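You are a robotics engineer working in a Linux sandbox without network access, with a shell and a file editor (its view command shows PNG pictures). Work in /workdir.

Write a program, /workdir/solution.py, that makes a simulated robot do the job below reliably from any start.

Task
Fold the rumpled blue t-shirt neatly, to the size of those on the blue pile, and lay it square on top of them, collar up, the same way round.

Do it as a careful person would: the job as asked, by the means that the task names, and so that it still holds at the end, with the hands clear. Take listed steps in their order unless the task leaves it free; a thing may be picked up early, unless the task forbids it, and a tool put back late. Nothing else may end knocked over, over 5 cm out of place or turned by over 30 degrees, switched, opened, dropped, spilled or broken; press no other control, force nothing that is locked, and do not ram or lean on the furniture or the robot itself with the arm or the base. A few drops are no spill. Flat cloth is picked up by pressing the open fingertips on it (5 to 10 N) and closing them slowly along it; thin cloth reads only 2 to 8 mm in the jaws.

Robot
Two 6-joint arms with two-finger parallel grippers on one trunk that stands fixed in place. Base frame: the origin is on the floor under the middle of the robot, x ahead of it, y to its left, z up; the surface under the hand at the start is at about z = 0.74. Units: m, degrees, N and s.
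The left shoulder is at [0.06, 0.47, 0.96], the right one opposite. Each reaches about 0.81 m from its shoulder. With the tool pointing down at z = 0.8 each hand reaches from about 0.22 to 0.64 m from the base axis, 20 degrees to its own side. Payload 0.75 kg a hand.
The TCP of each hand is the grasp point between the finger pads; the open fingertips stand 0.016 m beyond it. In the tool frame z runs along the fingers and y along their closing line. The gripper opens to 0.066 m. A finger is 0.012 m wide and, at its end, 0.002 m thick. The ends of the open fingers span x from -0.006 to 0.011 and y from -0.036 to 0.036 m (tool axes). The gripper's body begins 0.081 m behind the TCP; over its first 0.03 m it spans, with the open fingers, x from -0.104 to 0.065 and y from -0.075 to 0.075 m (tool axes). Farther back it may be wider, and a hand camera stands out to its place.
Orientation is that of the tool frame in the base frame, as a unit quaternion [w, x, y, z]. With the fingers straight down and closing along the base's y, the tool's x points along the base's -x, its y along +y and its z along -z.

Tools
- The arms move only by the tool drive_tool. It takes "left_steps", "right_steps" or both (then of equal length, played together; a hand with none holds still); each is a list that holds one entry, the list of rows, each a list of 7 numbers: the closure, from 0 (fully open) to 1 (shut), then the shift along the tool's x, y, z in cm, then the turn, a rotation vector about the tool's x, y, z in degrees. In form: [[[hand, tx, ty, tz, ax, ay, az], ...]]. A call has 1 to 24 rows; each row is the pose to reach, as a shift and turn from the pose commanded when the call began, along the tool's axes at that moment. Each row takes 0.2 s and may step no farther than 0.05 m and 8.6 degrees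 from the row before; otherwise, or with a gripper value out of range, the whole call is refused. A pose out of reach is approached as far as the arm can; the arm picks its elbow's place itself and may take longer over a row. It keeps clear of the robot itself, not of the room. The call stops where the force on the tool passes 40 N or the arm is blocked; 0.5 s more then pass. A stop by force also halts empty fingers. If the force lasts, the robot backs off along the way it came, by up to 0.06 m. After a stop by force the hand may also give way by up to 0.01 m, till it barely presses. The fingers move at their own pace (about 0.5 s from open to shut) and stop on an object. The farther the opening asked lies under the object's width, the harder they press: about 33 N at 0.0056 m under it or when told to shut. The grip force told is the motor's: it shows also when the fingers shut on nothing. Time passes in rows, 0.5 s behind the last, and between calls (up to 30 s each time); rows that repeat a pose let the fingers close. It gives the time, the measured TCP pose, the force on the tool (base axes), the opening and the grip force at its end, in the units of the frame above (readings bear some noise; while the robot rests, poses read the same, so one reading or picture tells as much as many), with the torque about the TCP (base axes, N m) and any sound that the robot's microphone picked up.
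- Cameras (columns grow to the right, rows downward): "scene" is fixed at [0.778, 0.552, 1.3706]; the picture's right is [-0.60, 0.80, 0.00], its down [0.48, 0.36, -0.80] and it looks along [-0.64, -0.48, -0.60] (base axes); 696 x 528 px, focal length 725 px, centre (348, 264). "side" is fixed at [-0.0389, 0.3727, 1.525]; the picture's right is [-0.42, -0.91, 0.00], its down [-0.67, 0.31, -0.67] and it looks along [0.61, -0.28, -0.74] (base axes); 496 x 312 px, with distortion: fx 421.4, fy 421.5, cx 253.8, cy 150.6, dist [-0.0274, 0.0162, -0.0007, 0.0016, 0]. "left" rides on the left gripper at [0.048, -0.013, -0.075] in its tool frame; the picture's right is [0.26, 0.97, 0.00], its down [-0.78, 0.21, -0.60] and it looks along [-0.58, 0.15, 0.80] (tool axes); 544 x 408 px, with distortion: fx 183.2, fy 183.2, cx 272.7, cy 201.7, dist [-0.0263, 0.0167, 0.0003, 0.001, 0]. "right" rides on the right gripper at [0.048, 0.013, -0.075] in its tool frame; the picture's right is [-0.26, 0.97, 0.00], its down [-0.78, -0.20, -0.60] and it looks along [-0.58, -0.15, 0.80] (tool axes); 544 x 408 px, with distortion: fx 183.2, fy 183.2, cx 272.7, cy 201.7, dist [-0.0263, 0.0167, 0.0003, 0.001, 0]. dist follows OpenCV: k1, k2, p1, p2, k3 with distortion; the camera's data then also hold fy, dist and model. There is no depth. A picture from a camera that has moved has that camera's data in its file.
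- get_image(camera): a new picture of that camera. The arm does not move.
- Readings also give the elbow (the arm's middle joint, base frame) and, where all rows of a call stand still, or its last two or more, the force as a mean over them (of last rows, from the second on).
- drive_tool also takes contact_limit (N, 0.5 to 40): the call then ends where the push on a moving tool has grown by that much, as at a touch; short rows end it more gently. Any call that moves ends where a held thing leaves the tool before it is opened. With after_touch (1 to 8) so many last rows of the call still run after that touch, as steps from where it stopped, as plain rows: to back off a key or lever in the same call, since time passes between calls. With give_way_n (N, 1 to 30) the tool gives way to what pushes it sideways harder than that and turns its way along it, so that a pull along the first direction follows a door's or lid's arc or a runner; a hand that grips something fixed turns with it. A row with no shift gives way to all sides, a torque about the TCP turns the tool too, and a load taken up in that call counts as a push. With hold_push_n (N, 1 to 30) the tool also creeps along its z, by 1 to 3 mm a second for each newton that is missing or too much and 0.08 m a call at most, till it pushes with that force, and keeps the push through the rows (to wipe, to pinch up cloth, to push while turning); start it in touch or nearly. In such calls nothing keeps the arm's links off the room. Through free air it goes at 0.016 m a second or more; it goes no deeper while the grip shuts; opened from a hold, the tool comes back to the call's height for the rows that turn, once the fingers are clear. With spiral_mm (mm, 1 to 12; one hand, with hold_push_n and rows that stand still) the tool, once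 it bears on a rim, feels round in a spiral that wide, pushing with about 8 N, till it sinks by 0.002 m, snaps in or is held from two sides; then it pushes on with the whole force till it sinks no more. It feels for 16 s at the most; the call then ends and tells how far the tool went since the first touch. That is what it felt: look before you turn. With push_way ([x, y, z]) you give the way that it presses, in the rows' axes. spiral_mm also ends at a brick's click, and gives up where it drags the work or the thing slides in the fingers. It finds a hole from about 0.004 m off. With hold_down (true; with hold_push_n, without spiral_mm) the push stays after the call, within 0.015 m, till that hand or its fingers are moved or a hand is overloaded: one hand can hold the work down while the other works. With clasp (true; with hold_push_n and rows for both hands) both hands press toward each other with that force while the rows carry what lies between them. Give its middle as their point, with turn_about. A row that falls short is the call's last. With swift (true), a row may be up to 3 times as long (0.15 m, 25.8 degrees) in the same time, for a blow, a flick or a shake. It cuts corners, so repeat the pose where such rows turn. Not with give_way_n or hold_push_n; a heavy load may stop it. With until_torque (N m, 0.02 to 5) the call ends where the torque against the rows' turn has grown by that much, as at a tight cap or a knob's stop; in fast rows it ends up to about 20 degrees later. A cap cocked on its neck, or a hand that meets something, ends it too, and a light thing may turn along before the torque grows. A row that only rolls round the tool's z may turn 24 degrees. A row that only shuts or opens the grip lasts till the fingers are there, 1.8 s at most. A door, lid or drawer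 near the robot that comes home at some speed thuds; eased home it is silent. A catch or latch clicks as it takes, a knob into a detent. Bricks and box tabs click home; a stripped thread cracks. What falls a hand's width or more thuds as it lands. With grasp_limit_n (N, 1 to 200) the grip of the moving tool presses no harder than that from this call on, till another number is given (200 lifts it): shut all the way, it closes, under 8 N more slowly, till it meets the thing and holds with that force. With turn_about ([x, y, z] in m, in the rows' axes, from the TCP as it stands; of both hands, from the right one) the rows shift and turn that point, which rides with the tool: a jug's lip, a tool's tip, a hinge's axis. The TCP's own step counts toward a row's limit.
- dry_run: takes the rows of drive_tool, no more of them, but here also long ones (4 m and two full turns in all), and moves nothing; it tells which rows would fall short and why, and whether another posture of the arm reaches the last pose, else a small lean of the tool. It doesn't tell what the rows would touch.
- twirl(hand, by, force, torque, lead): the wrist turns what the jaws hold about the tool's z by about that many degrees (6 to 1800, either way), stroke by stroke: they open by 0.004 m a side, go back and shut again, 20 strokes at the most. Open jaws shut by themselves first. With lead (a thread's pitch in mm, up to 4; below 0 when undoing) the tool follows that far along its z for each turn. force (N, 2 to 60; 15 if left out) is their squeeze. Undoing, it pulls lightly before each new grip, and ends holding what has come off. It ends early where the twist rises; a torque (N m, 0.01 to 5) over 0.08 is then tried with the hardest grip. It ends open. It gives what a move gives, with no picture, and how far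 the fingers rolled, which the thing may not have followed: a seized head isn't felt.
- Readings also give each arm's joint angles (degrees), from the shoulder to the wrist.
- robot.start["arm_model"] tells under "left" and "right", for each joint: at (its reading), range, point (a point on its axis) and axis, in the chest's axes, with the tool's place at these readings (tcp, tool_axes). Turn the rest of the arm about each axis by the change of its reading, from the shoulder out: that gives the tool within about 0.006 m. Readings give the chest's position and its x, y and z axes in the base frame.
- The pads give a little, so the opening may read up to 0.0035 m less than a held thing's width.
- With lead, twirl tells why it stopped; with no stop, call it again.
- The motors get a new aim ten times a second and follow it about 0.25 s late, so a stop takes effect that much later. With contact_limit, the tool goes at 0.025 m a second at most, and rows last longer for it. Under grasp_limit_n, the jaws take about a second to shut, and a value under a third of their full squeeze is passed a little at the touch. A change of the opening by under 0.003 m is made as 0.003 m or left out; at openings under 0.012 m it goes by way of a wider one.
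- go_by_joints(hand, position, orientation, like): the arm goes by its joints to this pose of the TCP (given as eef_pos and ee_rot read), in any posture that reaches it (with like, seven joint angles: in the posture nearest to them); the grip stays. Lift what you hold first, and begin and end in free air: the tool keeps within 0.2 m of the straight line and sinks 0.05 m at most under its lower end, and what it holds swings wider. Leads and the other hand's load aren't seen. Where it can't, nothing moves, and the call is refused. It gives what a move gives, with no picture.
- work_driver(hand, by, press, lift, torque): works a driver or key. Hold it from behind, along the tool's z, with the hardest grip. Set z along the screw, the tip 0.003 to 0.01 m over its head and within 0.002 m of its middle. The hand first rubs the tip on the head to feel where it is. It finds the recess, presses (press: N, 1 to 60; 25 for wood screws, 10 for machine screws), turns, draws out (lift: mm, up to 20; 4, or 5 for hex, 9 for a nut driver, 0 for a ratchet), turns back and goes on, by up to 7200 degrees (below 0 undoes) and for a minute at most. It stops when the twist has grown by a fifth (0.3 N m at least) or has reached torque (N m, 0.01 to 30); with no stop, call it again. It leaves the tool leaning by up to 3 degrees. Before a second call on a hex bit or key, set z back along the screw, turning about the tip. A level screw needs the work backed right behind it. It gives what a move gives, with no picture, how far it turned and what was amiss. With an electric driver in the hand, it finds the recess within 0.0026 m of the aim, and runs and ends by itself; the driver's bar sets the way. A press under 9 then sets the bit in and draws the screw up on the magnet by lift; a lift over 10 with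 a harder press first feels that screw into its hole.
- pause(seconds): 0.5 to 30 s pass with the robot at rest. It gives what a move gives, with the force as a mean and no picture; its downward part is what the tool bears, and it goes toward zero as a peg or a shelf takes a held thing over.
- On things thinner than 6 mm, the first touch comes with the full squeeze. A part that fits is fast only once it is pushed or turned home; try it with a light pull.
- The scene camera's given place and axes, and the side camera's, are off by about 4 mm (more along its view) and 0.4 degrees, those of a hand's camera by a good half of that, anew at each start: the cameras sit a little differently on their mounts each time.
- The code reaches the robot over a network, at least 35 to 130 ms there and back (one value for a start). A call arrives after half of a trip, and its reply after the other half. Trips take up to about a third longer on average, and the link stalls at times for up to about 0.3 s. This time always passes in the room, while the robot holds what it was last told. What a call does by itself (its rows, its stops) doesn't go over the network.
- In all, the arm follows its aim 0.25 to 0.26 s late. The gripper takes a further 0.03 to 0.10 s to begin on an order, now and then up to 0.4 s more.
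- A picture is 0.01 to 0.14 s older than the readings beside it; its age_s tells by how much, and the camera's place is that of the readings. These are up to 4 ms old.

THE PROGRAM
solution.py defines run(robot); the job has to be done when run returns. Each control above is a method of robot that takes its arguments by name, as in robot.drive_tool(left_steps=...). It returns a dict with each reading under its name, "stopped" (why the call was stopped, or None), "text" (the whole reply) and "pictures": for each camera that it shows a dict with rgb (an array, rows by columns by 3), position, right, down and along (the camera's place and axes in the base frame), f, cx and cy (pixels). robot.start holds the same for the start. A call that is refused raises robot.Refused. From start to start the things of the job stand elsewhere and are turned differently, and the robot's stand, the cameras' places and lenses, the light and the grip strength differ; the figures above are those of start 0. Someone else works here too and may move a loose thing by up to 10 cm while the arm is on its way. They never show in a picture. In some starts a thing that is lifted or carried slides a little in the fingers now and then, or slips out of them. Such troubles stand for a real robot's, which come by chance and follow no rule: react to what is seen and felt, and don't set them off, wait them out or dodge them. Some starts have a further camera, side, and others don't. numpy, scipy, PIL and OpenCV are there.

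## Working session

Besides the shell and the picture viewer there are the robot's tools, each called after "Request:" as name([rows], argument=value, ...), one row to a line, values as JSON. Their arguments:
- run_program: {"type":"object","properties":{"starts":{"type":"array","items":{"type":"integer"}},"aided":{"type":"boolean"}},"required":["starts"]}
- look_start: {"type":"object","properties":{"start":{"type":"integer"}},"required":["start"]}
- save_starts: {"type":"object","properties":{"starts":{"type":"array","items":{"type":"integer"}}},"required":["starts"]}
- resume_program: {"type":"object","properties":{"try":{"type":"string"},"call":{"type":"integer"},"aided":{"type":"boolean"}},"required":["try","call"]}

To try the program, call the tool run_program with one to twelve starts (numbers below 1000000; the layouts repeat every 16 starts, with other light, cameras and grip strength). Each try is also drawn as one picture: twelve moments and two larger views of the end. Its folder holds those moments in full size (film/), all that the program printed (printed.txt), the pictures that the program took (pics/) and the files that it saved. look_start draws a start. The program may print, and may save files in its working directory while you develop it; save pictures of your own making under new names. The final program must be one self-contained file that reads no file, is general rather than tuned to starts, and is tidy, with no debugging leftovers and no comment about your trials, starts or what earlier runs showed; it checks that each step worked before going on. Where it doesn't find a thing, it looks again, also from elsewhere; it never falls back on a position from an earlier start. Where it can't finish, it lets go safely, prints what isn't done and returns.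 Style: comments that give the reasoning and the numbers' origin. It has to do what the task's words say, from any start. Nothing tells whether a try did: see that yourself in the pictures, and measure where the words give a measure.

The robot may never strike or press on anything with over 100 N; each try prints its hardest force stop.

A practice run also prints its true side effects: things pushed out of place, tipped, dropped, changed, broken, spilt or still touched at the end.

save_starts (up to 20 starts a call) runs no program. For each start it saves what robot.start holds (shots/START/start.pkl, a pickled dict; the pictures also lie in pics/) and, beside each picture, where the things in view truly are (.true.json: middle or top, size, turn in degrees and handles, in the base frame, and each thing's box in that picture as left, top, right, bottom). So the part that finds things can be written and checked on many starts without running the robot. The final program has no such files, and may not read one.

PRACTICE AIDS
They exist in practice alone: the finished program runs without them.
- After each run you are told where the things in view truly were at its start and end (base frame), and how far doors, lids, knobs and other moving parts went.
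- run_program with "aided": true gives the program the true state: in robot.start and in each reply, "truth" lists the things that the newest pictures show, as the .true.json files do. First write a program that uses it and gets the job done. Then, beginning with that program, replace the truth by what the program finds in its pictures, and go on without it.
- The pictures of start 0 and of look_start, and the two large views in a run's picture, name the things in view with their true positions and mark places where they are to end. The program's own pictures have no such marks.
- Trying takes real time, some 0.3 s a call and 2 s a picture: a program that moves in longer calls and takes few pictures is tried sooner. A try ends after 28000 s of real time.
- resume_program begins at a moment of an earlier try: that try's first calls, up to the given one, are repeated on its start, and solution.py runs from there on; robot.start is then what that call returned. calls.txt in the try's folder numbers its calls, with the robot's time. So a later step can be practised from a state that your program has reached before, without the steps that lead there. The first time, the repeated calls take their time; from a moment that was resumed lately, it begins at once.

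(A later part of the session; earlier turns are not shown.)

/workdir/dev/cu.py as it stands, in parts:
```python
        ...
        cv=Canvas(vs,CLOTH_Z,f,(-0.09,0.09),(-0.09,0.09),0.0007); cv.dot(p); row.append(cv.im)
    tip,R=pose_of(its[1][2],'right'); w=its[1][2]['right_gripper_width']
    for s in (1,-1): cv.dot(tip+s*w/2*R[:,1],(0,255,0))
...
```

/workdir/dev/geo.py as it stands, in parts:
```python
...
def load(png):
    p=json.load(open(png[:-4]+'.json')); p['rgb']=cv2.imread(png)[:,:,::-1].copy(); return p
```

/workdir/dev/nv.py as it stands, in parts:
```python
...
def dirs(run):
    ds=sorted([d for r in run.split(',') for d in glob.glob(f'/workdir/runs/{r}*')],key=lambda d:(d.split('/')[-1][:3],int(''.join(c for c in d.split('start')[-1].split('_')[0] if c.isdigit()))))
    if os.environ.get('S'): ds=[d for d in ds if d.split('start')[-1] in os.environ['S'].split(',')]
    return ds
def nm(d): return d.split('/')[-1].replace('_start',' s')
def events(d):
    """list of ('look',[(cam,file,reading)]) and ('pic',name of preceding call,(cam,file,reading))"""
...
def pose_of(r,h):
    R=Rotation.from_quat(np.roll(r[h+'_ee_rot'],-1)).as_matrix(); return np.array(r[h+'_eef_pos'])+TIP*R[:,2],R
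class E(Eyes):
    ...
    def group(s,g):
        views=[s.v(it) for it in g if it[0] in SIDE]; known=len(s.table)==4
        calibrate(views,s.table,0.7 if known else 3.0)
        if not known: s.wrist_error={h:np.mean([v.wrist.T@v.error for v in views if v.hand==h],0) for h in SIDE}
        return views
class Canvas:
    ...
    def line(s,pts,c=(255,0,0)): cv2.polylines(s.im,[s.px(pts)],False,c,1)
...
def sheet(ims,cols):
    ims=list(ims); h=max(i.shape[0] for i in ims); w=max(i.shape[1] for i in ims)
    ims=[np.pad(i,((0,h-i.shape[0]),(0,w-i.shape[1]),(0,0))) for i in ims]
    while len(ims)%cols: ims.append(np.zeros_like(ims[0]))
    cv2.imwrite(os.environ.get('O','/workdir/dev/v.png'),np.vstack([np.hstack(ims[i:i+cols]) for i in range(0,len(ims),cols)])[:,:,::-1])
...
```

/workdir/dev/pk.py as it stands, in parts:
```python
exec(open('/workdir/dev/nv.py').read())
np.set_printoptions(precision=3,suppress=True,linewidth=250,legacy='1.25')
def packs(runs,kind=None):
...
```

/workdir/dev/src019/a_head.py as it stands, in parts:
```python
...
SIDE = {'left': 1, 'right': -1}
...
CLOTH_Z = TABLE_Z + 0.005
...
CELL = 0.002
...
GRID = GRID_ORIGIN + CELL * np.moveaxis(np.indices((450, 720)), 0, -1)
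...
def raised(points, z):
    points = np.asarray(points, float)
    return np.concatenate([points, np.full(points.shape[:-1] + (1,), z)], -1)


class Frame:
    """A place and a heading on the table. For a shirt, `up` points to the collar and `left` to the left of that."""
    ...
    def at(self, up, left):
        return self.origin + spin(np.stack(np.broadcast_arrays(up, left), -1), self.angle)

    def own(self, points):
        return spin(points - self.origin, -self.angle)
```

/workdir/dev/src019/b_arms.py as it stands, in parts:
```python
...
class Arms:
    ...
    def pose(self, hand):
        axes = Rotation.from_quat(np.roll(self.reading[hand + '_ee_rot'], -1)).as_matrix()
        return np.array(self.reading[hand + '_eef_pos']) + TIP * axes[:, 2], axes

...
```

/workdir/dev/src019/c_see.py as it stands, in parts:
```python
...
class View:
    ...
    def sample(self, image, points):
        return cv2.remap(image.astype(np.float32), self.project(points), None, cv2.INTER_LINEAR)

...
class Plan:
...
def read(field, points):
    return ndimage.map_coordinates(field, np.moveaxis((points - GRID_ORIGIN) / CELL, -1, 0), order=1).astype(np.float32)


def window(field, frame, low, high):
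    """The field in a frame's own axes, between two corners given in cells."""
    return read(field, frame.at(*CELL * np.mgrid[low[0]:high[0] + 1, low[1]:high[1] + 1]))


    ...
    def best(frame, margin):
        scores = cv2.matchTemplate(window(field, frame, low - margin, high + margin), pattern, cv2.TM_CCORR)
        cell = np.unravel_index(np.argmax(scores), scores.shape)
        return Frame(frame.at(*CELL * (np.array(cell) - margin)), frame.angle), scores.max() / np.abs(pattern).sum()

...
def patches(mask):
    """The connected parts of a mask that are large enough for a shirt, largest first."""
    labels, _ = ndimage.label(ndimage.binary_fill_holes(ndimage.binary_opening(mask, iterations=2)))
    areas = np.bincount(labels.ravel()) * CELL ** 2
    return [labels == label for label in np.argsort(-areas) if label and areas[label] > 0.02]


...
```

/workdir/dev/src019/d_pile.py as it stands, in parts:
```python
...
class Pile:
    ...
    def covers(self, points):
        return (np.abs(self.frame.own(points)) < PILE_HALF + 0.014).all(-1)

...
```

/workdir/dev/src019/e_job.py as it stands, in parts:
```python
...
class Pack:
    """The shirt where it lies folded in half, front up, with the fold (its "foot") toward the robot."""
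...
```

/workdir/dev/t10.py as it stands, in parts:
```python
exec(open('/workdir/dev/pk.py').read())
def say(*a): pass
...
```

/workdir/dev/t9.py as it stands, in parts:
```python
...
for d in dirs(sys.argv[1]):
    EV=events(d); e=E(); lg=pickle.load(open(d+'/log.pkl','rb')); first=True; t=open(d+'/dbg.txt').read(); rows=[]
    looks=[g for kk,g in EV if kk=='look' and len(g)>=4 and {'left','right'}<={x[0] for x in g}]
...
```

View /workdir/dev/v.png

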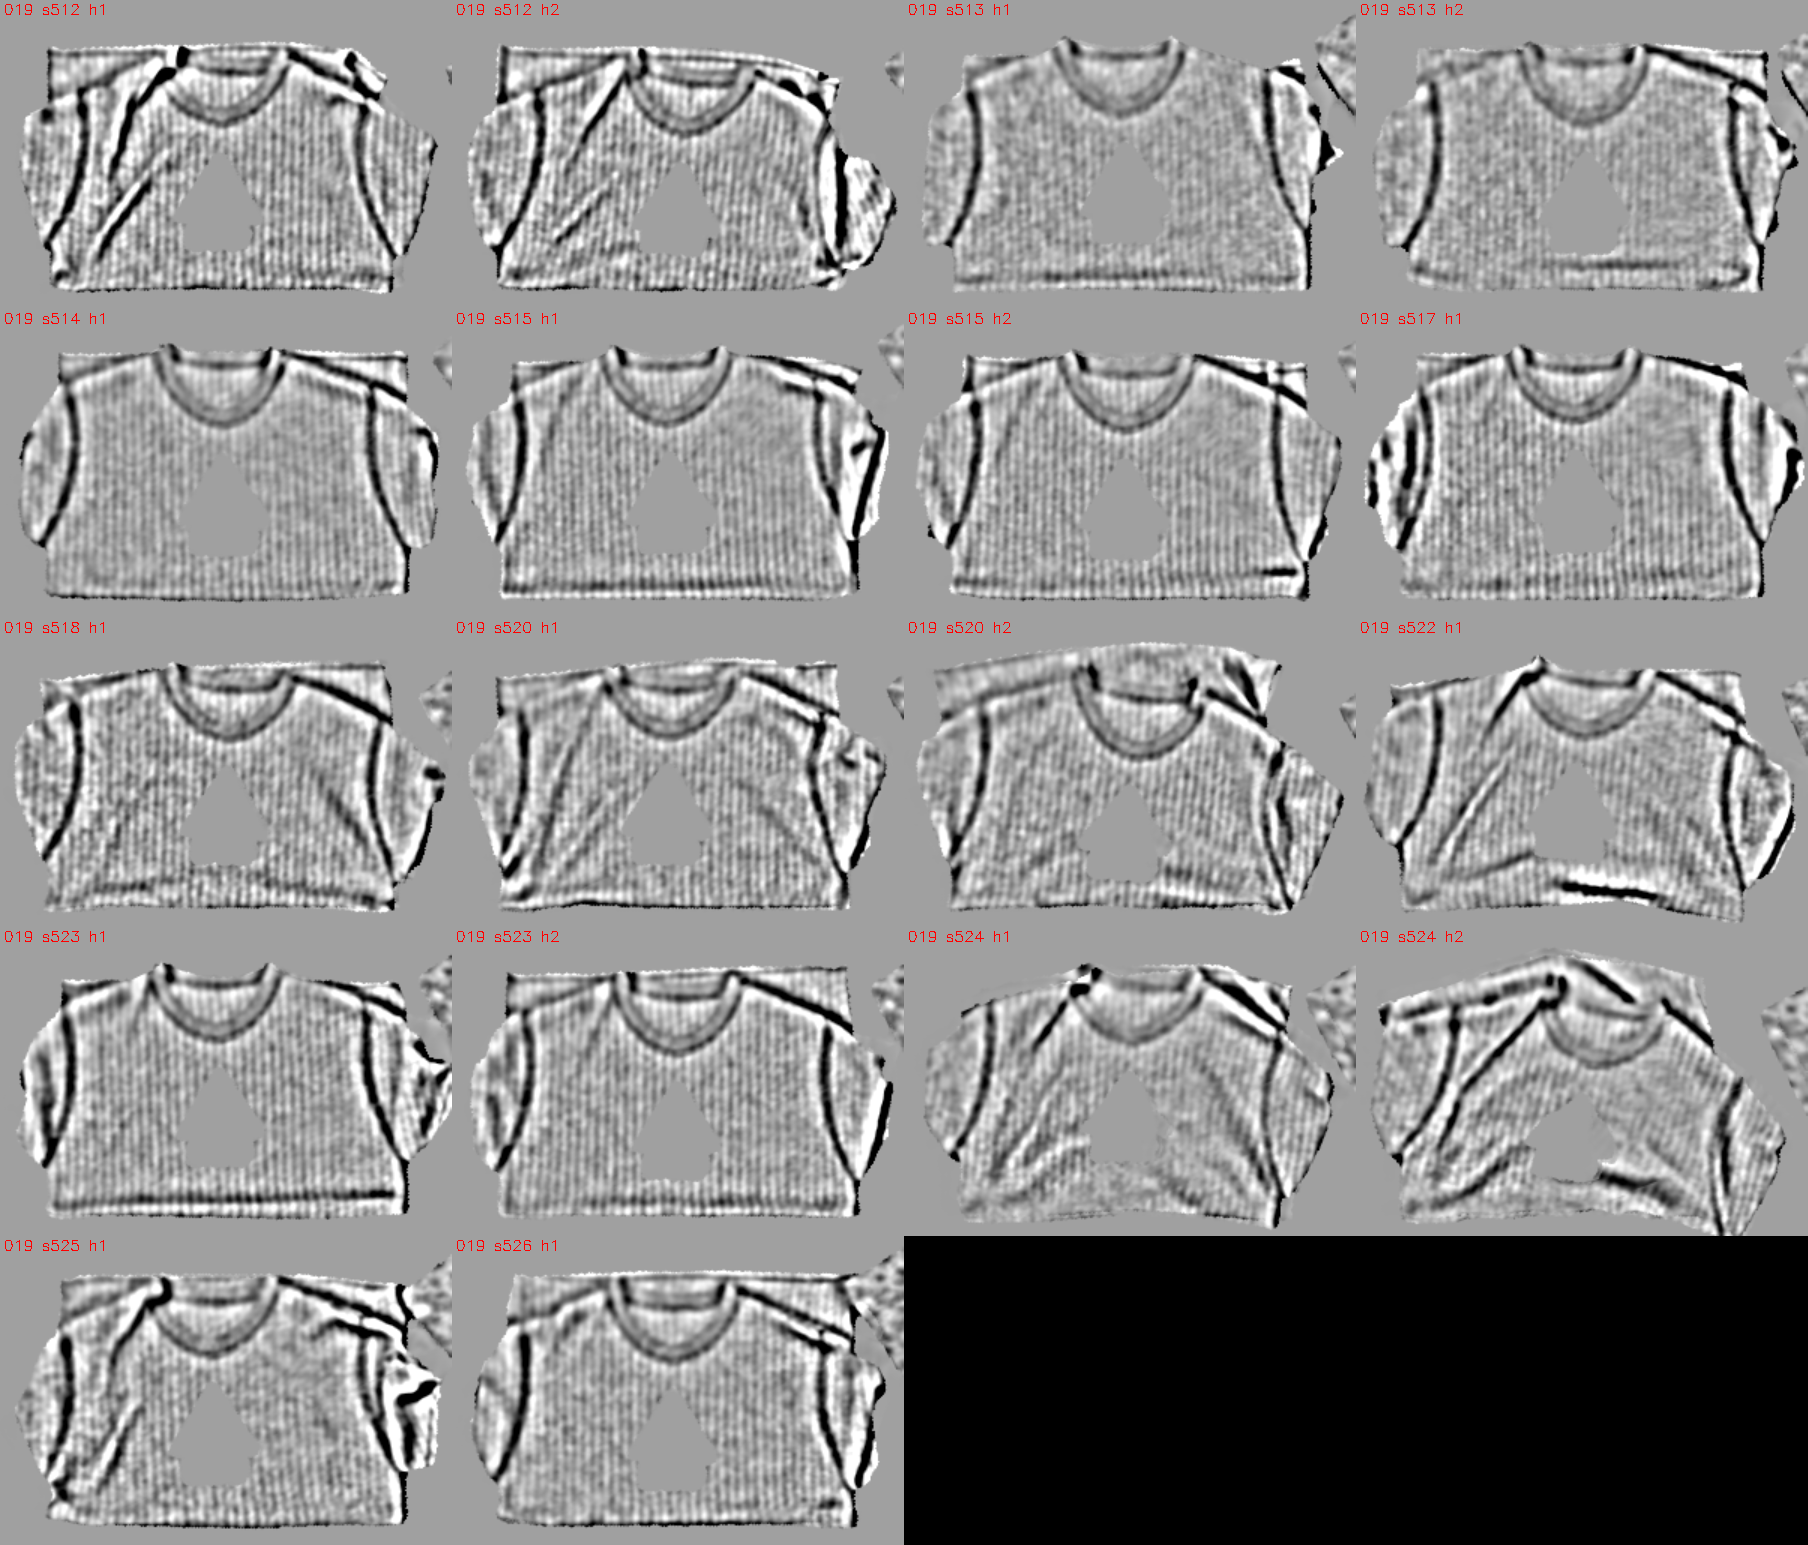

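```bash
cd /workdir; cat > dev/t11.py <<'EOF'
exec(open('/workdir/dev/pk.py').read())
def say(*a): pass
def lines(V):
    pts=raised(GRID,CLOTH_Z+0.003); tot=0; wt=1e-9
    for v in V:
        s=v.sample(np.dstack([np.log(v.light),v.cloth&~v.print,~v.hidden]),pts); way=pts-v.pose()[0]
        m=(s[...,1]>0.99).astype(np.float32); m=ndimage.binary_erosion(m,iterations=2).astype(np.float32)
        bg=cv2.GaussianBlur(s[...,0]*m,(0,0),5)/(cv2.GaussianBlur(m,(0,0),5)+1e-6)
        dark=(bg-cv2.GaussianBlur(s[...,0],(0,0),0.8))*m
        w=(way[...,2]**2/np.sum(way**2,-1))**3*np.minimum(ndimage.distance_transform_edt(s[...,2]>0.99)/10,1)
        tot=tot+w*dark; wt=wt+w
    return (tot/wt).astype(np.float32)
out=[]
for name,V,e,P,tr in packs(sys.argv[1],'hung'):
    plan=e.plan(V,CLOTH_Z); plan.cloth[P.covers(GRID)]=0; k=Pack(plan,patches(plan.cloth>0)[0])
    out.append((name,lines(V),plan.cloth.astype(np.float32),plan.print.astype(np.float32),vars(k.frame),k.length,k.middle,tr))
pickle.dump(out,open('/tmp/fields.pkl','wb'))
EOF
python dev/t11.py 017,018,019
cat > dev/t12.py <<'EOF'
exec(open('/workdir/dev/pk.py').read())
D=pickle.load(open('/tmp/fields.pkl','rb'))
low,high=np.array([-140,-130]),np.array([10,130])
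ref=[x for x in D if x[0]=='019 s514 h1'][0]; f=Frame(ref[4]['origin'],ref[4]['angle']); 
T=window(np.clip(ref[1],-0.02,0.03),Frame(f.at(0.345,0.006),f.angle),low,high); T=(T+T[:,::-1])/2
for it in range(3):
    acc=[];cl=[];pr=[]; res=[]
    for name,L,C,PR,fr,length,middle,tr in D:
        f=Frame(fr['origin'],fr['angle']); Lc=np.clip(L,-0.02,0.03); best=(-9,)
        for a in np.arange(-8,8.1,0.5):
            g=Frame(f.at(0.34,0),f.angle+a); s=cv2.matchTemplate(window(Lc,g,low-20,high+20),T,cv2.TM_CCORR_NORMED); c=np.unravel_index(s.argmax(),s.shape)
            if s.max()>best[0]: best=(s.max(),Frame(g.at(*CELL*(np.array(c)-20)),g.angle))
        g=best[1]; res.append((name,best[0],f.own(g.origin),g.angle-f.angle,g.own(np.array(tr['neck'][:2]))))
        if best[0]>0.33: acc.append(window(Lc,g,low,high)); cl.append(window(C,g,low,high)); pr.append(window(PR,g,low,high))
    T=np.mean(acc,0); T=((T+T[:,::-1])/2).astype(np.float32)
for r in res: print(*[np.round(x,3) if not isinstance(x,str) else x for x in r])
print(len(acc),np.median([r[4] for r in res],0))
pickle.dump(T,open('/tmp/T.pkl','wb'))
im=np.clip(160-np.mean(acc,0)[::-1,::-1]*6000,0,255).astype(np.uint8); im=cv2.resize(np.dstack([im]*3),None,fx=5,fy=5,interpolation=cv2.INTER_CUBIC)
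cs,_=cv2.findContours((cv2.resize(np.mean(pr,0)[::-1,::-1],None,fx=5,fy=5)>0).astype(np.uint8),cv2.RETR_EXTERNAL,cv2.CHAIN_APPROX_NONE); cv2.drawContours(im,cs,-1,(255,255,0),1)
for u in np.arange(0,-0.281,-0.02):
    y=int((high[0]-u/CELL+0.5)*5); cv2.line(im,(0,y),(2000,y),(255,0,0),1); cv2.putText(im,'%.2f'%u,(0,y),0,0.4,(255,0,0))
for l in np.arange(-0.24,0.241,0.02):
    x=int((high[1]-l/CELL+0.5)*5); cv2.line(im,(x,0),(x,2000),(255,0,0),1); cv2.putText(im,'%.2f'%l,(x,12),0,0.4,(255,0,0))
sheet([im],1)
EOF
python dev/t12.py
```

```text
017 s304 h1 0.629 [ 0.364 -0.011] -2.5 [-0.013 -0.002]
017 s305 h1 0.581 [ 0.37  -0.007] -1.0 [-0.018  0.002]
017 s306 h1 0.491 [ 0.365 -0.016] -3.5 [-0.018  0.005]
017 s307 h1 0.584 [0.374 0.011] 2.0 [-0.018 -0.002]
017 s307 h2 0.644 [0.371 0.015] 2.5 [-0.017  0.002]
017 s308 h1 0.588 [ 0.374 -0.018] 0.5 [-0.008  0.004]
017 s308 h2 0.436 [0.36  0.003] 2.0 [-0.005  0.005]
017 s310 h1 0.642 [ 0.372 -0.027] -5.5 [-0.013 -0.003]
017 s310 h2 0.385 [ 0.36  -0.012] -1.0 [-0.012 -0.006]
017 s312 h1 0.536 [ 0.359 -0.018] -4.5 [-0.021  0.005]
017 s314 h1 0.457 [ 0.36  -0.028] -4.5 [-0.013  0.   ]
017 s314 h2 0.433 [ 0.348 -0.006] 1.0 [-0.01 -0.  ]
017 s315 h1 0.27 [ 0.38  -0.011] -1.5 [-0.027 -0.014]
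017 s315 h2 0.306 [0.368 0.008] 1.0 [-0.019 -0.016]
017 s316 h1 0.234 [ 0.364 -0.017] -8.0 [-0.023 -0.005]
017 s316 h2 0.193 [0.338 0.006] 2.0 [-0.006 -0.002]
017 s318 h1 0.636 [ 0.368 -0.028] -4.5 [-0.015  0.001]
017 s318 h2 0.634 [ 0.36  -0.002] 0.5 [-0.01   0.002]
017 s319 h1 0.375 [ 0.356 -0.018] -1.0 [-0.012  0.003]
018 s400 h1 0.695 [ 0.342 -0.008] -3.0 [-0.01  -0.002]
018 s401 h1 0.648 [0.352 0.002] -1.0 [-0.018  0.003]
018 s402 h1 0.719 [0.356 0.01 ] 1.5 [-0.014 -0.006]
018 s403 h1 0.5 [0.354 0.012] 1.5 [-0.016 -0.006]
018 s404 h1 0.652 [0.354 0.029] 4.0 [-0.015 -0.006]
018 s404 h2 0.652 [ 0.34  -0.004] -0.5 [-0.013 -0.005]
018 s405 h1 0.464 [ 0.354 -0.002] -1.5 [-0.013 -0.006]
018 s407 h1 0.631 [ 0.354 -0.008] -1.0 [-0.018 -0.005]
018 s409 h1 0.699 [ 0.348 -0.002] -3.0 [-0.015  0.   ]
018 s410 h1 0.696 [0.34  0.004] 1.0 [-0.013 -0.003]
018 s413 h1 0.544 [ 0.323 -0.015] -5.0 [-0.015 -0.003]
018 s413 h2 0.68 [ 0.323 -0.017] -4.0 [-0.014 -0.003]
018 s414 h1 0.702 [ 0.35  -0.006] -2.0 [-0.01   0.002]
018 s415 h1 0.419 [0.348 0.002] 0.5 [-0.009  0.001]
019 s512 h1 0.274 [ 0.332 -0.002] 0.5 [-0.016 -0.004]
019 s512 h2 0.422 [ 0.315 -0.018] -3.5 [-0.013 -0.004]
019 s513 h1 0.701 [0.345 0.014] 2.5 [-0.012  0.   ]
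019 s513 h2 0.69 [ 0.334 -0.004] 0.0 [-0.008  0.002]
019 s514 h1 0.669 [0.346 0.006] 0.5 [-0.012 -0.002]
019 s515 h1 0.646 [0.348 0.014] 1.5 [-0.011 -0.002]
019 s515 h2 0.674 [0.338 0.002] -1.0 [-0.013 -0.001]
019 s517 h1 0.623 [0.348 0.008] 1.0 [-0.02   0.001]
019 s518 h1 0.633 [ 0.33  -0.005] -3.0 [-0.011 -0.001]
019 s520 h1 0.535 [0.332 0.01 ] -0.5 [-0.016 -0.007]
019 s520 h2 0.444 [ 0.312 -0.015] -5.5 [-0.007  0.001]
019 s522 h1 0.525 [ 0.333 -0.011] -5.0 [-0.008 -0.001]
019 s523 h1 0.687 [0.346 0.014] 2.0 [-0.011 -0.006]
019 s523 h2 0.697 [0.33 0.  ] -0.5 [-0.011 -0.004]
019 s524 h1 0.308 [ 0.341 -0.012] -2.5 [-0.006  0.004]
019 s524 h2 0.232 [ 0.309 -0.032] -8.0 [-0.008  0.004]
019 s525 h1 0.593 [0.337 0.02 ] 2.5 [-0.014 -0.007]
019 s526 h1 0.676 [0.328 0.006] -0.5 [-0.008  0.003]
44 [-0.013 -0.002]
```

View /workdir/dev/v.png

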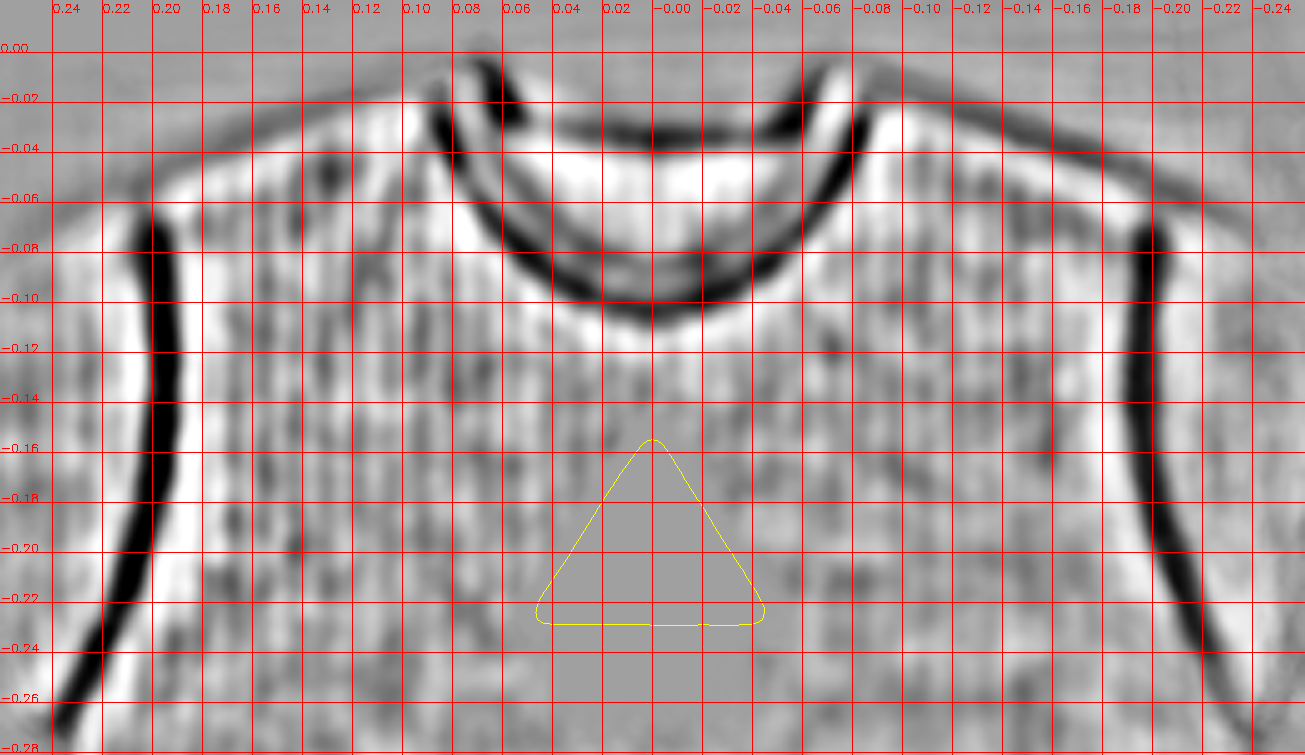

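```bash
cd /workdir; cat > dev/t13.py <<'EOF'
exec(open('/workdir/dev/nv.py').read())
import re
ims=[]; LOST='402 403 405 414 514 517 520 525 526'.split()
for d in dirs(sys.argv[1]):
    ev=events(d); t=open(d+'/dbg.txt').read(); n=int(re.search(r'\nspan .*\n\[(\d+)',t).group(1))
    it=[it for k,g in ev for it in g if it[0]=='right' and it[3]>n][0]
    im=load(it[1])['rgb'].copy(); im=cv2.resize(im,None,fx=0.8,fy=0.8,interpolation=cv2.INTER_AREA)
    cv2.putText(im,nm(d)+' w %.1f z %.3f'%(1000*it[2]['right_gripper_width'],pose_of(it[2],'right')[0][2]-0.74)+(' LOST' if d[-3:] in LOST else ''),(3,14),0,0.5,(255,0,0),1); ims.append(im)
sheet(ims,int(sys.argv[2]))
EOF
python dev/t13.py 018,019 4
```

```text
(no output)
```

View /workdir/dev/v.png

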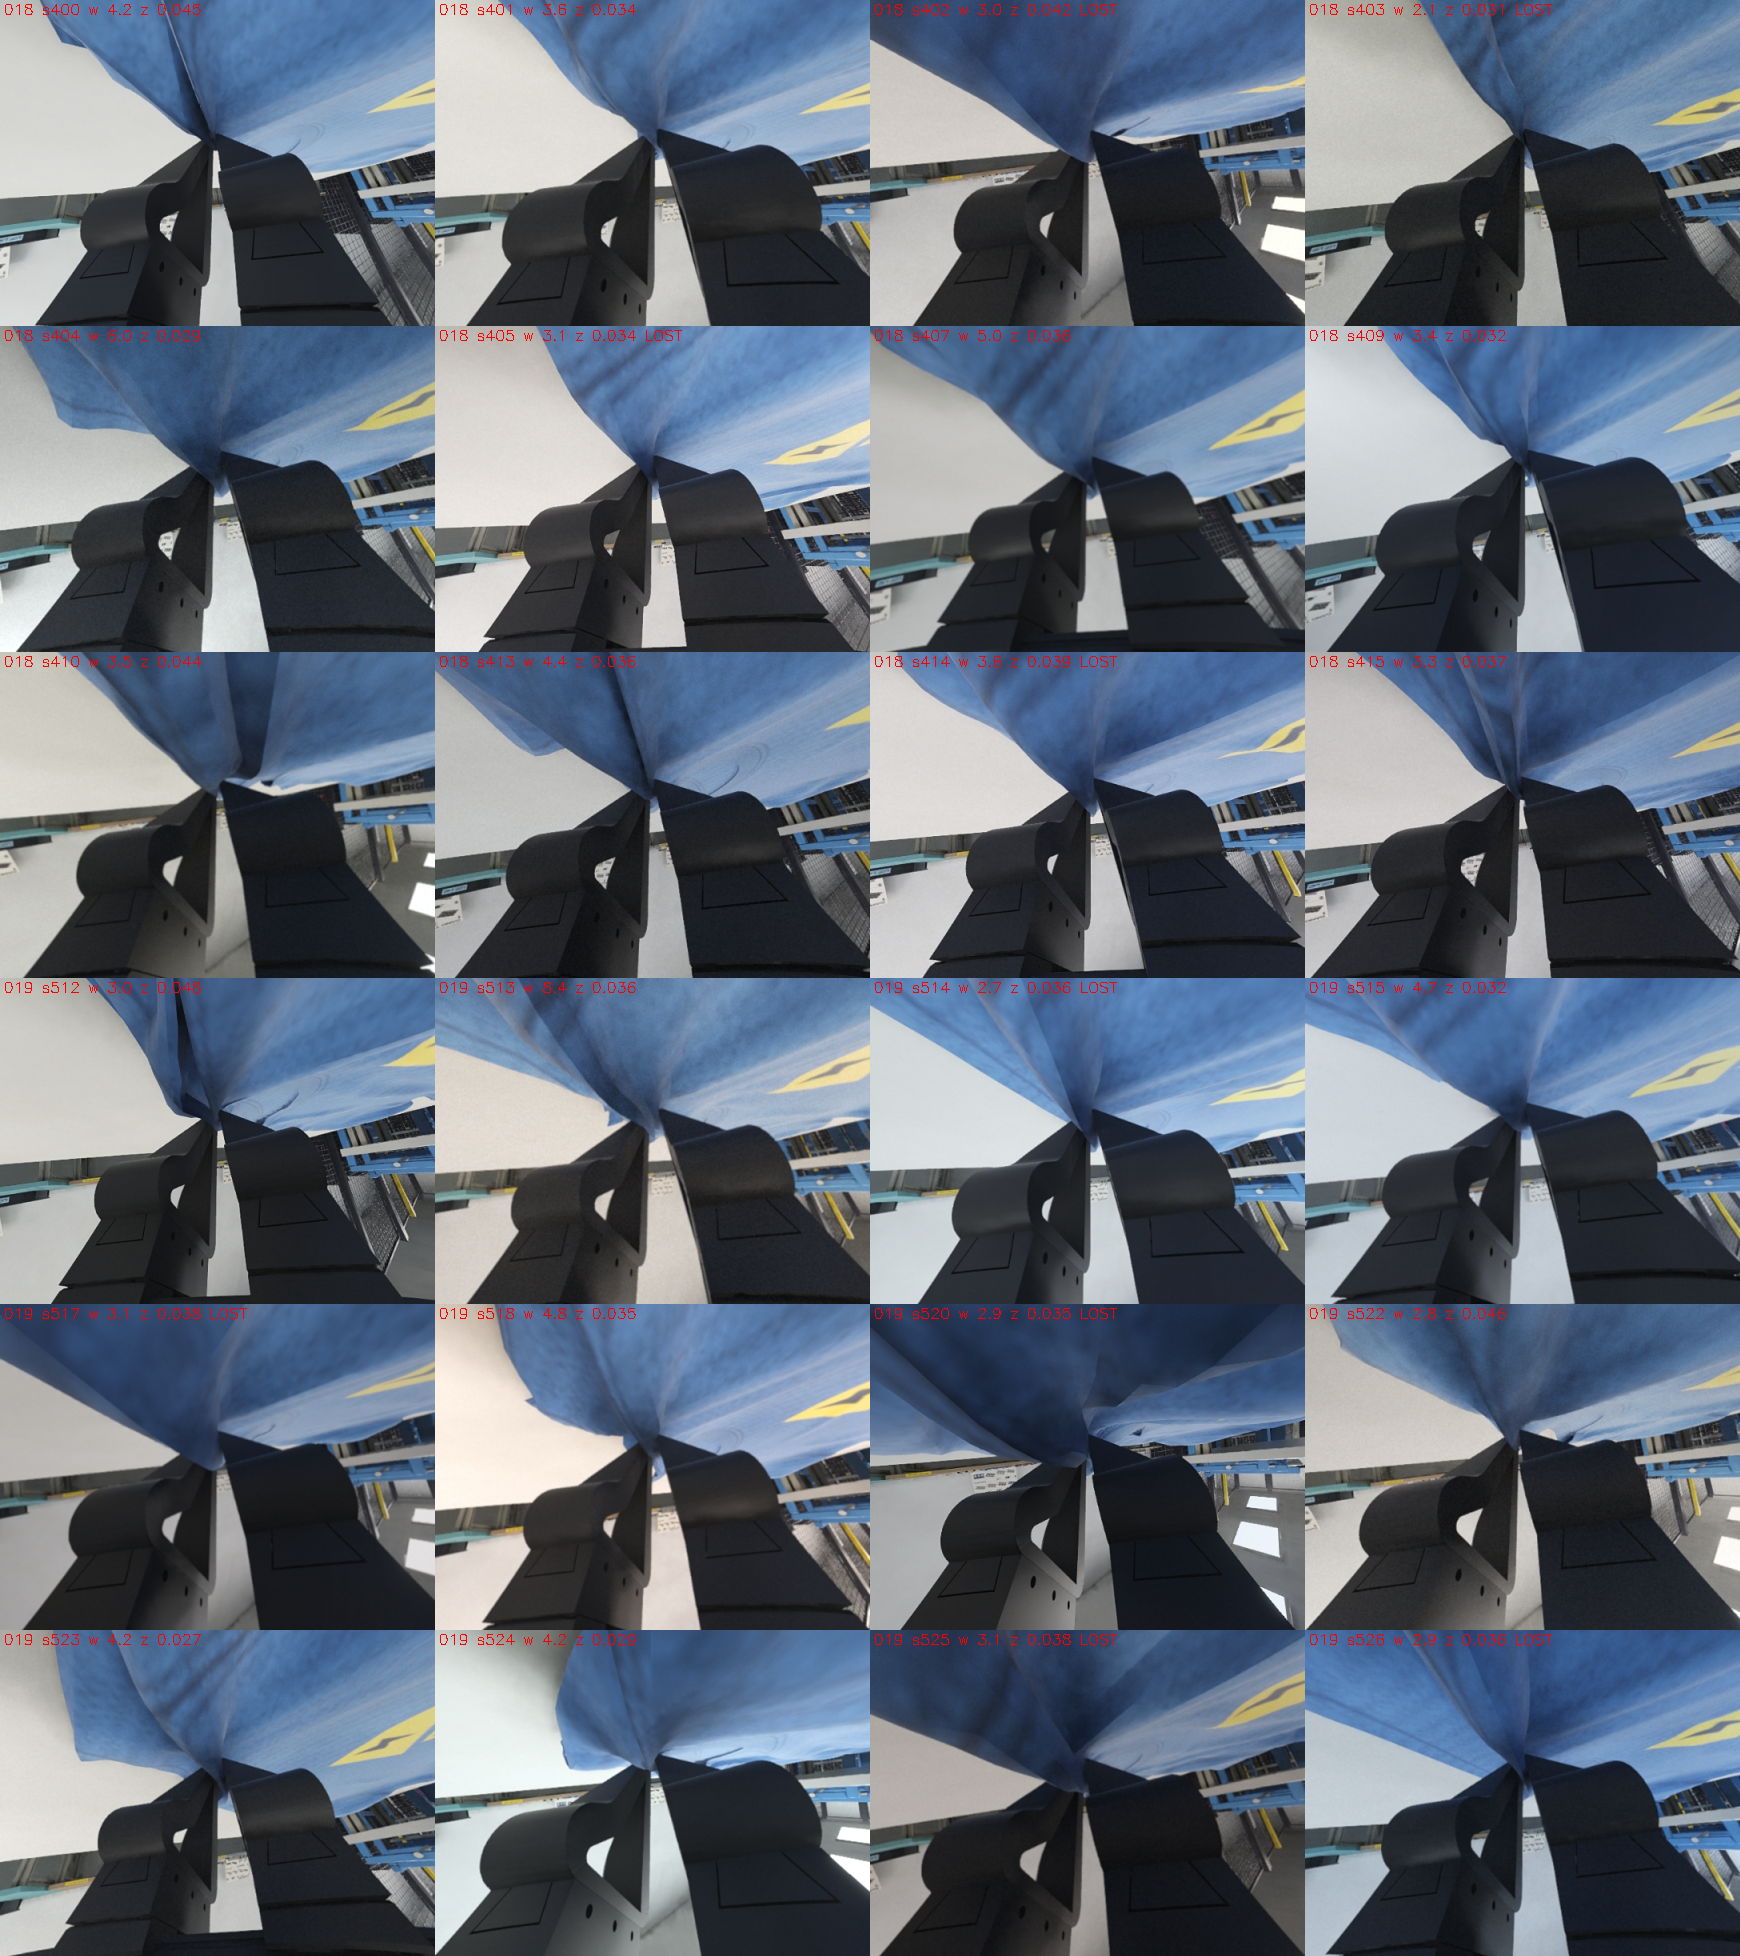

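```bash
cd /workdir; cat > dev/t14.py <<'EOF'
exec(open('/workdir/dev/nv.py').read())
import re
np.set_printoptions(precision=0,suppress=True,linewidth=250,legacy='1.25')
for d in dirs(sys.argv[1]):
    lg=pickle.load(open(d+'/log.pkl','rb')); t=open(d+'/dbg.txt').read()
    rows=[x for x in lg if x[1]==sys.argv[2]]
    o=[]
    for x in rows[:10]:
        a={h:x[3][h][0] for h in SIDE}; m={h:pose_of(x[2],h)[0] for h in SIDE}
        u=a['left']-a['right']; n=np.linalg.norm(u); u/=n
        if min(a[h][2] for h in SIDE)>0.8 and n>0.3: o.append('%3.0f:%+3.0f(%+3.0f)'%(1000*n,1000*((m['left']-m['right'])@u-n),(np.array(x[2]['right_contact_force'])-x[2]['left_contact_force'])@u/2))
    print(nm(d),re.findall(r' out (0\S+)',t)[:1],*o,'w',rows[-1][2]['left_gripper_width'],rows[-1][2]['right_gripper_width'])
EOF
python dev/t14.py 018,019 fold_in_half; python dev/t14.py 019 hang_by_foot;  python dev/t14.py 019 spread_out
```

```text
018 s400 ['0.235'] 403: +1( +1) 403: -0( +3) 526:-14( +7) 526: -6( -5) 526: -6( -2) 533: -7( +8) 533: -0( +1) 526: +2( +2) 524: +3( -7) 523: +3( -7) w 0.0028 0.0029
018 s401 ['0.235'] 379: +3( +1) 379: +4( +6) 526:-11( +1) 526: -7( -4) 526: -6( -2) 533: -4( -3) 530: -0( +1) 526: -1( +2) 527: +2( -5) 524: +0( -8) w 0.0019 0.0029
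018 s402 ['0.235'] 403: +1( +1) 403: -0( +3) 526:-13( +1) 526: -4( -5) 526: -8( -1) 534: -7( +0) 532: -1( -0) 527: +1( -0) 525: +3( -6) 523: +3( -6) w 0.0016 0.0026
018 s403 ['0.235'] 402: +1( +1) 402: -0( +4) 526:-11( +4) 526: -5( -4) 526: -9( +1) 536: -6( -1) 531: -2( -0) 528: -1( +1) 527: +2( -6) 524: +2( -6) w 0.0024 0.0027
018 s404 ['0.235'] 394: +2( +2) 394: +2( +3) 526:-10( +1) 526: -2( -3) 526: -5( +1) 532: -6( +4) 531: -1( +0) 527: -0( +2) 526: +4( -6) 522: +4( -7) w 0.0031 0.0029
018 s405 ['0.235'] 419: -1( +2) 419: -3( +5) 526:-12( +1) 526: -4( -6) 526: -8( -1) 534: -6( +1) 531: -2( +1) 528: -1( +1) 527: +4( -7) 522: +2( -7) w 0.002 0.0024
018 s407 ['0.235'] 401: +1( -0) 401: -0( +5) 526:-13( +1) 526: -5( -6) 526: -8( -0) 535: -8( +5) 534: -1( +1) 527: -1( +1) 527: +3( -7) 524: +1( -8) w 0.0022 0.0026
018 s409 ['0.235'] 414: +3( +0) 414: +1( +4) 526:-12( +0) 526: -5( -4) 526: -6( -2) 533: -7( -1) 533: -3( +1) 529: -2( +2) 528: +3( -7) 523: +4( -8) w 0.002 0.0031
018 s410 ['0.235'] 386: +4( +1) 386: +3( +4) 526:-12( +1) 526: -8( -5) 526: -7( -1) 533: -4( -2) 530: -2( +1) 528: -1( +1) 527: +1( -6) 525: -0( -7) w 0.0032 0.002
018 s413 ['0.235'] 369: +5( +0) 369: +6( +6) 526:-13( +4) 526: -7( -5) 526: -5( -2) 532: -3( -4) 529: -1( +1) 527: -1( +1) 527: +0( -7) 526: +3( -7) w 0.0031 0.0031
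018 s414 ['0.235'] 370: +3( +1) 370: +1( +5) 526:-11( +8) 526: -6( -5) 526: -7( +0) 534: -7( +2) 532: +1( -0) 525: +0( +2) 526: +2( -7) 524: +1( -5) w 0.0022 0.002
018 s415 ['0.235'] 414: +1( -0) 414: +1( +3) 526:-14( +3) 526: -6( -6) 526:-10( -0) 536:-10( +1) 535: -4( +1) 530: -1( +1) 527: +2( -7) 524: +5( -7) w 0.0018 0.0022
019 s512 ['0.235'] 407: +1( +2) 407: -0( +4) 526: -9( +8) 526: -5( -4) 526: -7( +3) 534: -5( -1) 530: -3( +0) 529: -2( +2) 528: +3( -6) 523: -0( -7) w 0.0023 0.0017
019 s513 ['0.235'] 338: +4( +1) 338: +5( +4) 526:-10( +3) 526: -9( -4) 526: -7( -1) 533: -4( -2) 529: +0( +2) 526: +2( +2) 524: +1( -5) 525: -2( -8) w 0.0027 0.0027
019 s514 ['0.235'] 389: -1( +0) 389: -1( +3) 526:-11( +5) 526: -4( -5) 526: -8( +4) 534: -5( -1) 531: -1( +1) 527: -1( +1) 527: +3( -6) 523: +3( -7) w 0.0023 0.0027
019 s515 ['0.235'] 418: +1( +2) 418: -0( +5) 526:-12( +0) 526: -5( -4) 526: -7( -0) 534: -6( +1) 532: -1( +1) 527: +1( +1) 525: +3( -6) 523: +2( -6) w 0.0025 0.0029
019 s517 ['0.235'] 415: +3( +4) 415: +1( +6) 526:-12( -1) 526: -6( -4) 526: -6( -0) 533: -7( -1) 532: -2( +2) 528: -0( +2) 526: +1( -7) 525: +0( -8) w 0.002 0.0027
019 s518 ['0.235'] 394: +1( +1) 394: +0( +5) 526:-12( +4) 526: -6( -4) 526: -8( -0) 535: -9( +3) 534: -4( +1) 530: -2( +1) 528: +1( -6) 525: +1( -7) w 0.0022 0.0032
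019 s520 ['0.22'] 430: -2( +1) 430: -2( +4) 511:-13( +2) 511: -6( -5) 511: -6( -1) 519: -7( +2) 517: -4( +1) 516: -3( +2) 514: -1( -6) 512: -2( -8) w 0.0023 0.0019
019 s522 ['0.225'] 398: +3( +1) 398: +2( +2) 516: -9( +7) 516: -9( -5) 516: -5( -1) 522: -4( +2) 520: +0( +2) 516: -0( +3) 517: +3( -5) 513: -1( -3) w 0.0032 0.0018
019 s523 ['0.235'] 395: +4( +2) 395: +3( +5) 526:-11( -1) 526: -7( -5) 526: -7( -2) 533: -6( +2) 532: -1( +1) 527: +0( +1) 526: +3( -6) 523: +2( -9) w 0.0023 0.003
019 s524 ['0.235'] 395: +2( +1) 395: +2( +4) 526:-11( +2) 526: -7( -5) 526: -8( +1) 535: -5( -1) 531: -0( +1) 526: +1( +2) 525: +2( -6) 524: -0( -7) w 0.0021 0.0022
019 s525 ['0.235'] 371: +5( +1) 371: +5( +7) 526:-11( +5) 526:-10( -5) 526: -8( +1) 534: -4( +0) 529: -0( +1) 526: -0( +2) 526: +2( -6) 524: -0( -8) w 0.0024 0.0022
019 s526 ['0.235'] 392: +1( +1) 392: -0( +4) 526:-12( +2) 526: -7( -5) 526: -5( +0) 533: -5( -2) 530: -0( +1) 526: -1( +1) 527: -1( -6) 527: -1( -8) w 0.0021 0.0022
019 s512 ['0.235'] 395:+11( +0) 395: +7( +8) 395: +7( +8) 401: +1( -6) 401: -0( +1) 402: -3( -2) 405: -0( -7) 411: +9( -1) w 0.0036 0.0036
019 s513 ['0.235'] 417:+11( -1) 417: +9( +1) 417: +6( +3) 421: -8( -6) 422: -9( -2) 432: -9( -1) 432: -2( -8) 420: +7( +0) w 0.0042 0.0034
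019 s514 ['0.235'] 414: +8( -1) 414: +6( +7) 414: +5( +8) 420: -1( +1) 420: -2( +3) 422: -4( -6) 424: -1( -7) w 0.0027 0.0031
019 s515 ['0.235'] 423:+10( +1) 423:+10( +1) 423: +6( +6) 429: -3( -6) 429: -3( +1) 432: -5( -4) 434: -2( -6) 423: +6( +1) w 0.0034 0.0044
019 s517 ['0.235'] 424: +9( -0) 424: +9( +1) 424: +7(+10) 430: -2( -2) 430: -3( -1) 432: -3( -9) 433: -1( -7) w 0.0032 0.0032
019 s518 ['0.235'] 405: +6( -1) 405: +7( -0) 405: +7( +1) 411: +2( -6) 411: -1( -7) 412: -2( -7) 413: +0( -7) w 0.0032 0.0036
019 s520 ['0.22'] 416:+12( -0) 416: +8( +6) 416: +6( +6) 422: +1( -7) 422: +1( -3) 421: -4( -3) 426: -2( -8) 416:+10( -2) w 0.0034 0.0021
019 s522 ['0.225'] 417:+12( -2) 417:+10( -1) 417: +6( -0) 422: +1( -2) 423: +0( -8) 423: -4( -9) 428: +1( -7) w 0.0042 0.0018
019 s523 ['0.235'] 414:+11( -1) 414:+10( +0) 414: +6( +5) 420: +1( -6) 420: -1( -6) 422: -2( -5) 424: -2( -8) 415: +7( +2) w 0.0043 0.0034
019 s524 ['0.235'] 415:+12( -1) 415:+10( -1) 415: +7( +2) 420: -1( -7) 421: -3( -6) 424: -2( -3) 424: +0( -9) 420: +8( -1) w 0.0021 0.0023
019 s525 ['0.235'] 414:+12( -1) 414: +9( -4) 414: +7( -3) 419: -1( +2) 420: -2( -8) 422: -4( -4) 425: -1( -9) w 0.0033 0.0037
019 s526 ['0.235'] 413:+10( +0) 413: +7( +1) 413: +6( +2) 418: -4( -6) 419: -5( -8) 424: -5( -2) 425: -1( -5) w 0.003 0.0034
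019 s512 ['0.235'] 517: +2( -1) 517: +2( +2) 517: +2( +1) 556:-15( +1) 598:-14( -2) w 0.003 0.002
019 s513 ['0.235'] 521: +3( -1) 521: +4( -3) 521: +4( -6) 556:-16( +0) 622:-33( -1) w 0.003 0.003
019 s514 ['0.235'] 522: +4( +0) 522: +4( -3) 522: +4( -4) 556:-17( +2) 596:-18( -2) w 0.0023 0.0027
019 s515 ['0.235'] 522: +2( -0) 522: +4( +1) 522: +5( -2) 556:-14( +0) 594:-16( -1) w 0.003 0.0029
019 s517 ['0.235'] 527: +3( -1) 527: +4( -1) 527: +3( +6) 556:-13( +4) 596:-12( -4) w 0.0027 0.0027
019 s518 ['0.235'] 521: +7( -1) 521: +6( -1) 521: +4( -4) 556:-17( +1) 597:-15( -2) w 0.0022 0.0036
019 s520 ['0.22'] 531: +1( -1) 531: +3( +6) 531: +3( +5) 556:-12( -0) 595:-10( -4) w 0.0023 0.0021
019 s522 ['0.225'] 528: +1( -2) 528: +2( -2) 528: +3( +5) 556:-16( +2) 618:-20( -2) w 0.0035 0.0021
019 s523 ['0.235'] 523: +4( -1) 523: +4( +0) 523: +5( -0) 556:-17( +0) 598:-21( -1) w 0.0022 0.0031
019 s524 ['0.235'] 527: +2( +3) 527: +4( -2) 527: +4( -0) 556:-13( +4) 616:-17( -2) w 0.0023 0.0023
019 s525 ['0.235'] 527: +5( -1) 527: +3( -6) 527: +5( -6) 556:-15( +0) 620:-26( -1) w 0.0029 0.0022
019 s526 ['0.235'] 524: +2( -0) 524: +2( -0) 524: +4( -1) 556:-16( +0) 618:-22( -1) w 0.0029 0.0021
```

```bash
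cd /workdir; cat > dev/t15.py <<'EOF'
exec(open('/workdir/dev/nv.py').read())
ims=[]
for d in dirs(sys.argv[1]):
    its=[it for k,g in events(d) if k=='fold_in_half' for it in g if it[0]=='scene']
    for it in its[:1]:
        im=load(it[1])['rgb'].copy(); im=cv2.resize(im,None,fx=0.65,fy=0.65,interpolation=cv2.INTER_AREA); cv2.putText(im,nm(d)+' call %d'%it[3],(3,14),0,0.5,(255,0,0),1); ims.append(im)
sheet(ims,4)
EOF
python dev/t15.py 019; grep -E "fold_in_half" runs/019_start518/dbg.txt | head -8; sed -n 36,52p runs/019_start518/calls.txt | cut -c1-150
```

```text
[35 fold_in_half t=61.7 real=928]  
[36 fold_in_half t=62.6 real=937] go_by_joints 
[37 fold_in_half t=67.8 real=986]  
[38 fold_in_half t=69.7 real=1006]  
[40 fold_in_half t=71.5 real=1022]  
[41 fold_in_half t=73.4 real=1042]  
[42 fold_in_half t=75.9 real=1072]  
[44 fold_in_half t=77.1 real=1087]  
36 62.6 s go_by_joints
37 67.8 s drive_tool
38 69.7 s drive_tool
39 69.8 s get_image
40 71.5 s drive_tool
41 73.4 s drive_tool
42 75.9 s drive_tool
43 76.0 s get_image
44 77.1 s drive_tool
45 78.9 s drive_tool
46 80.5 s drive_tool
47 81.9 s drive_tool
48 84.6 s drive_tool
49 88.8 s drive_tool
50 88.9 s get_image
51 89.0 s get_image
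52 90.6 s drive_tool
```

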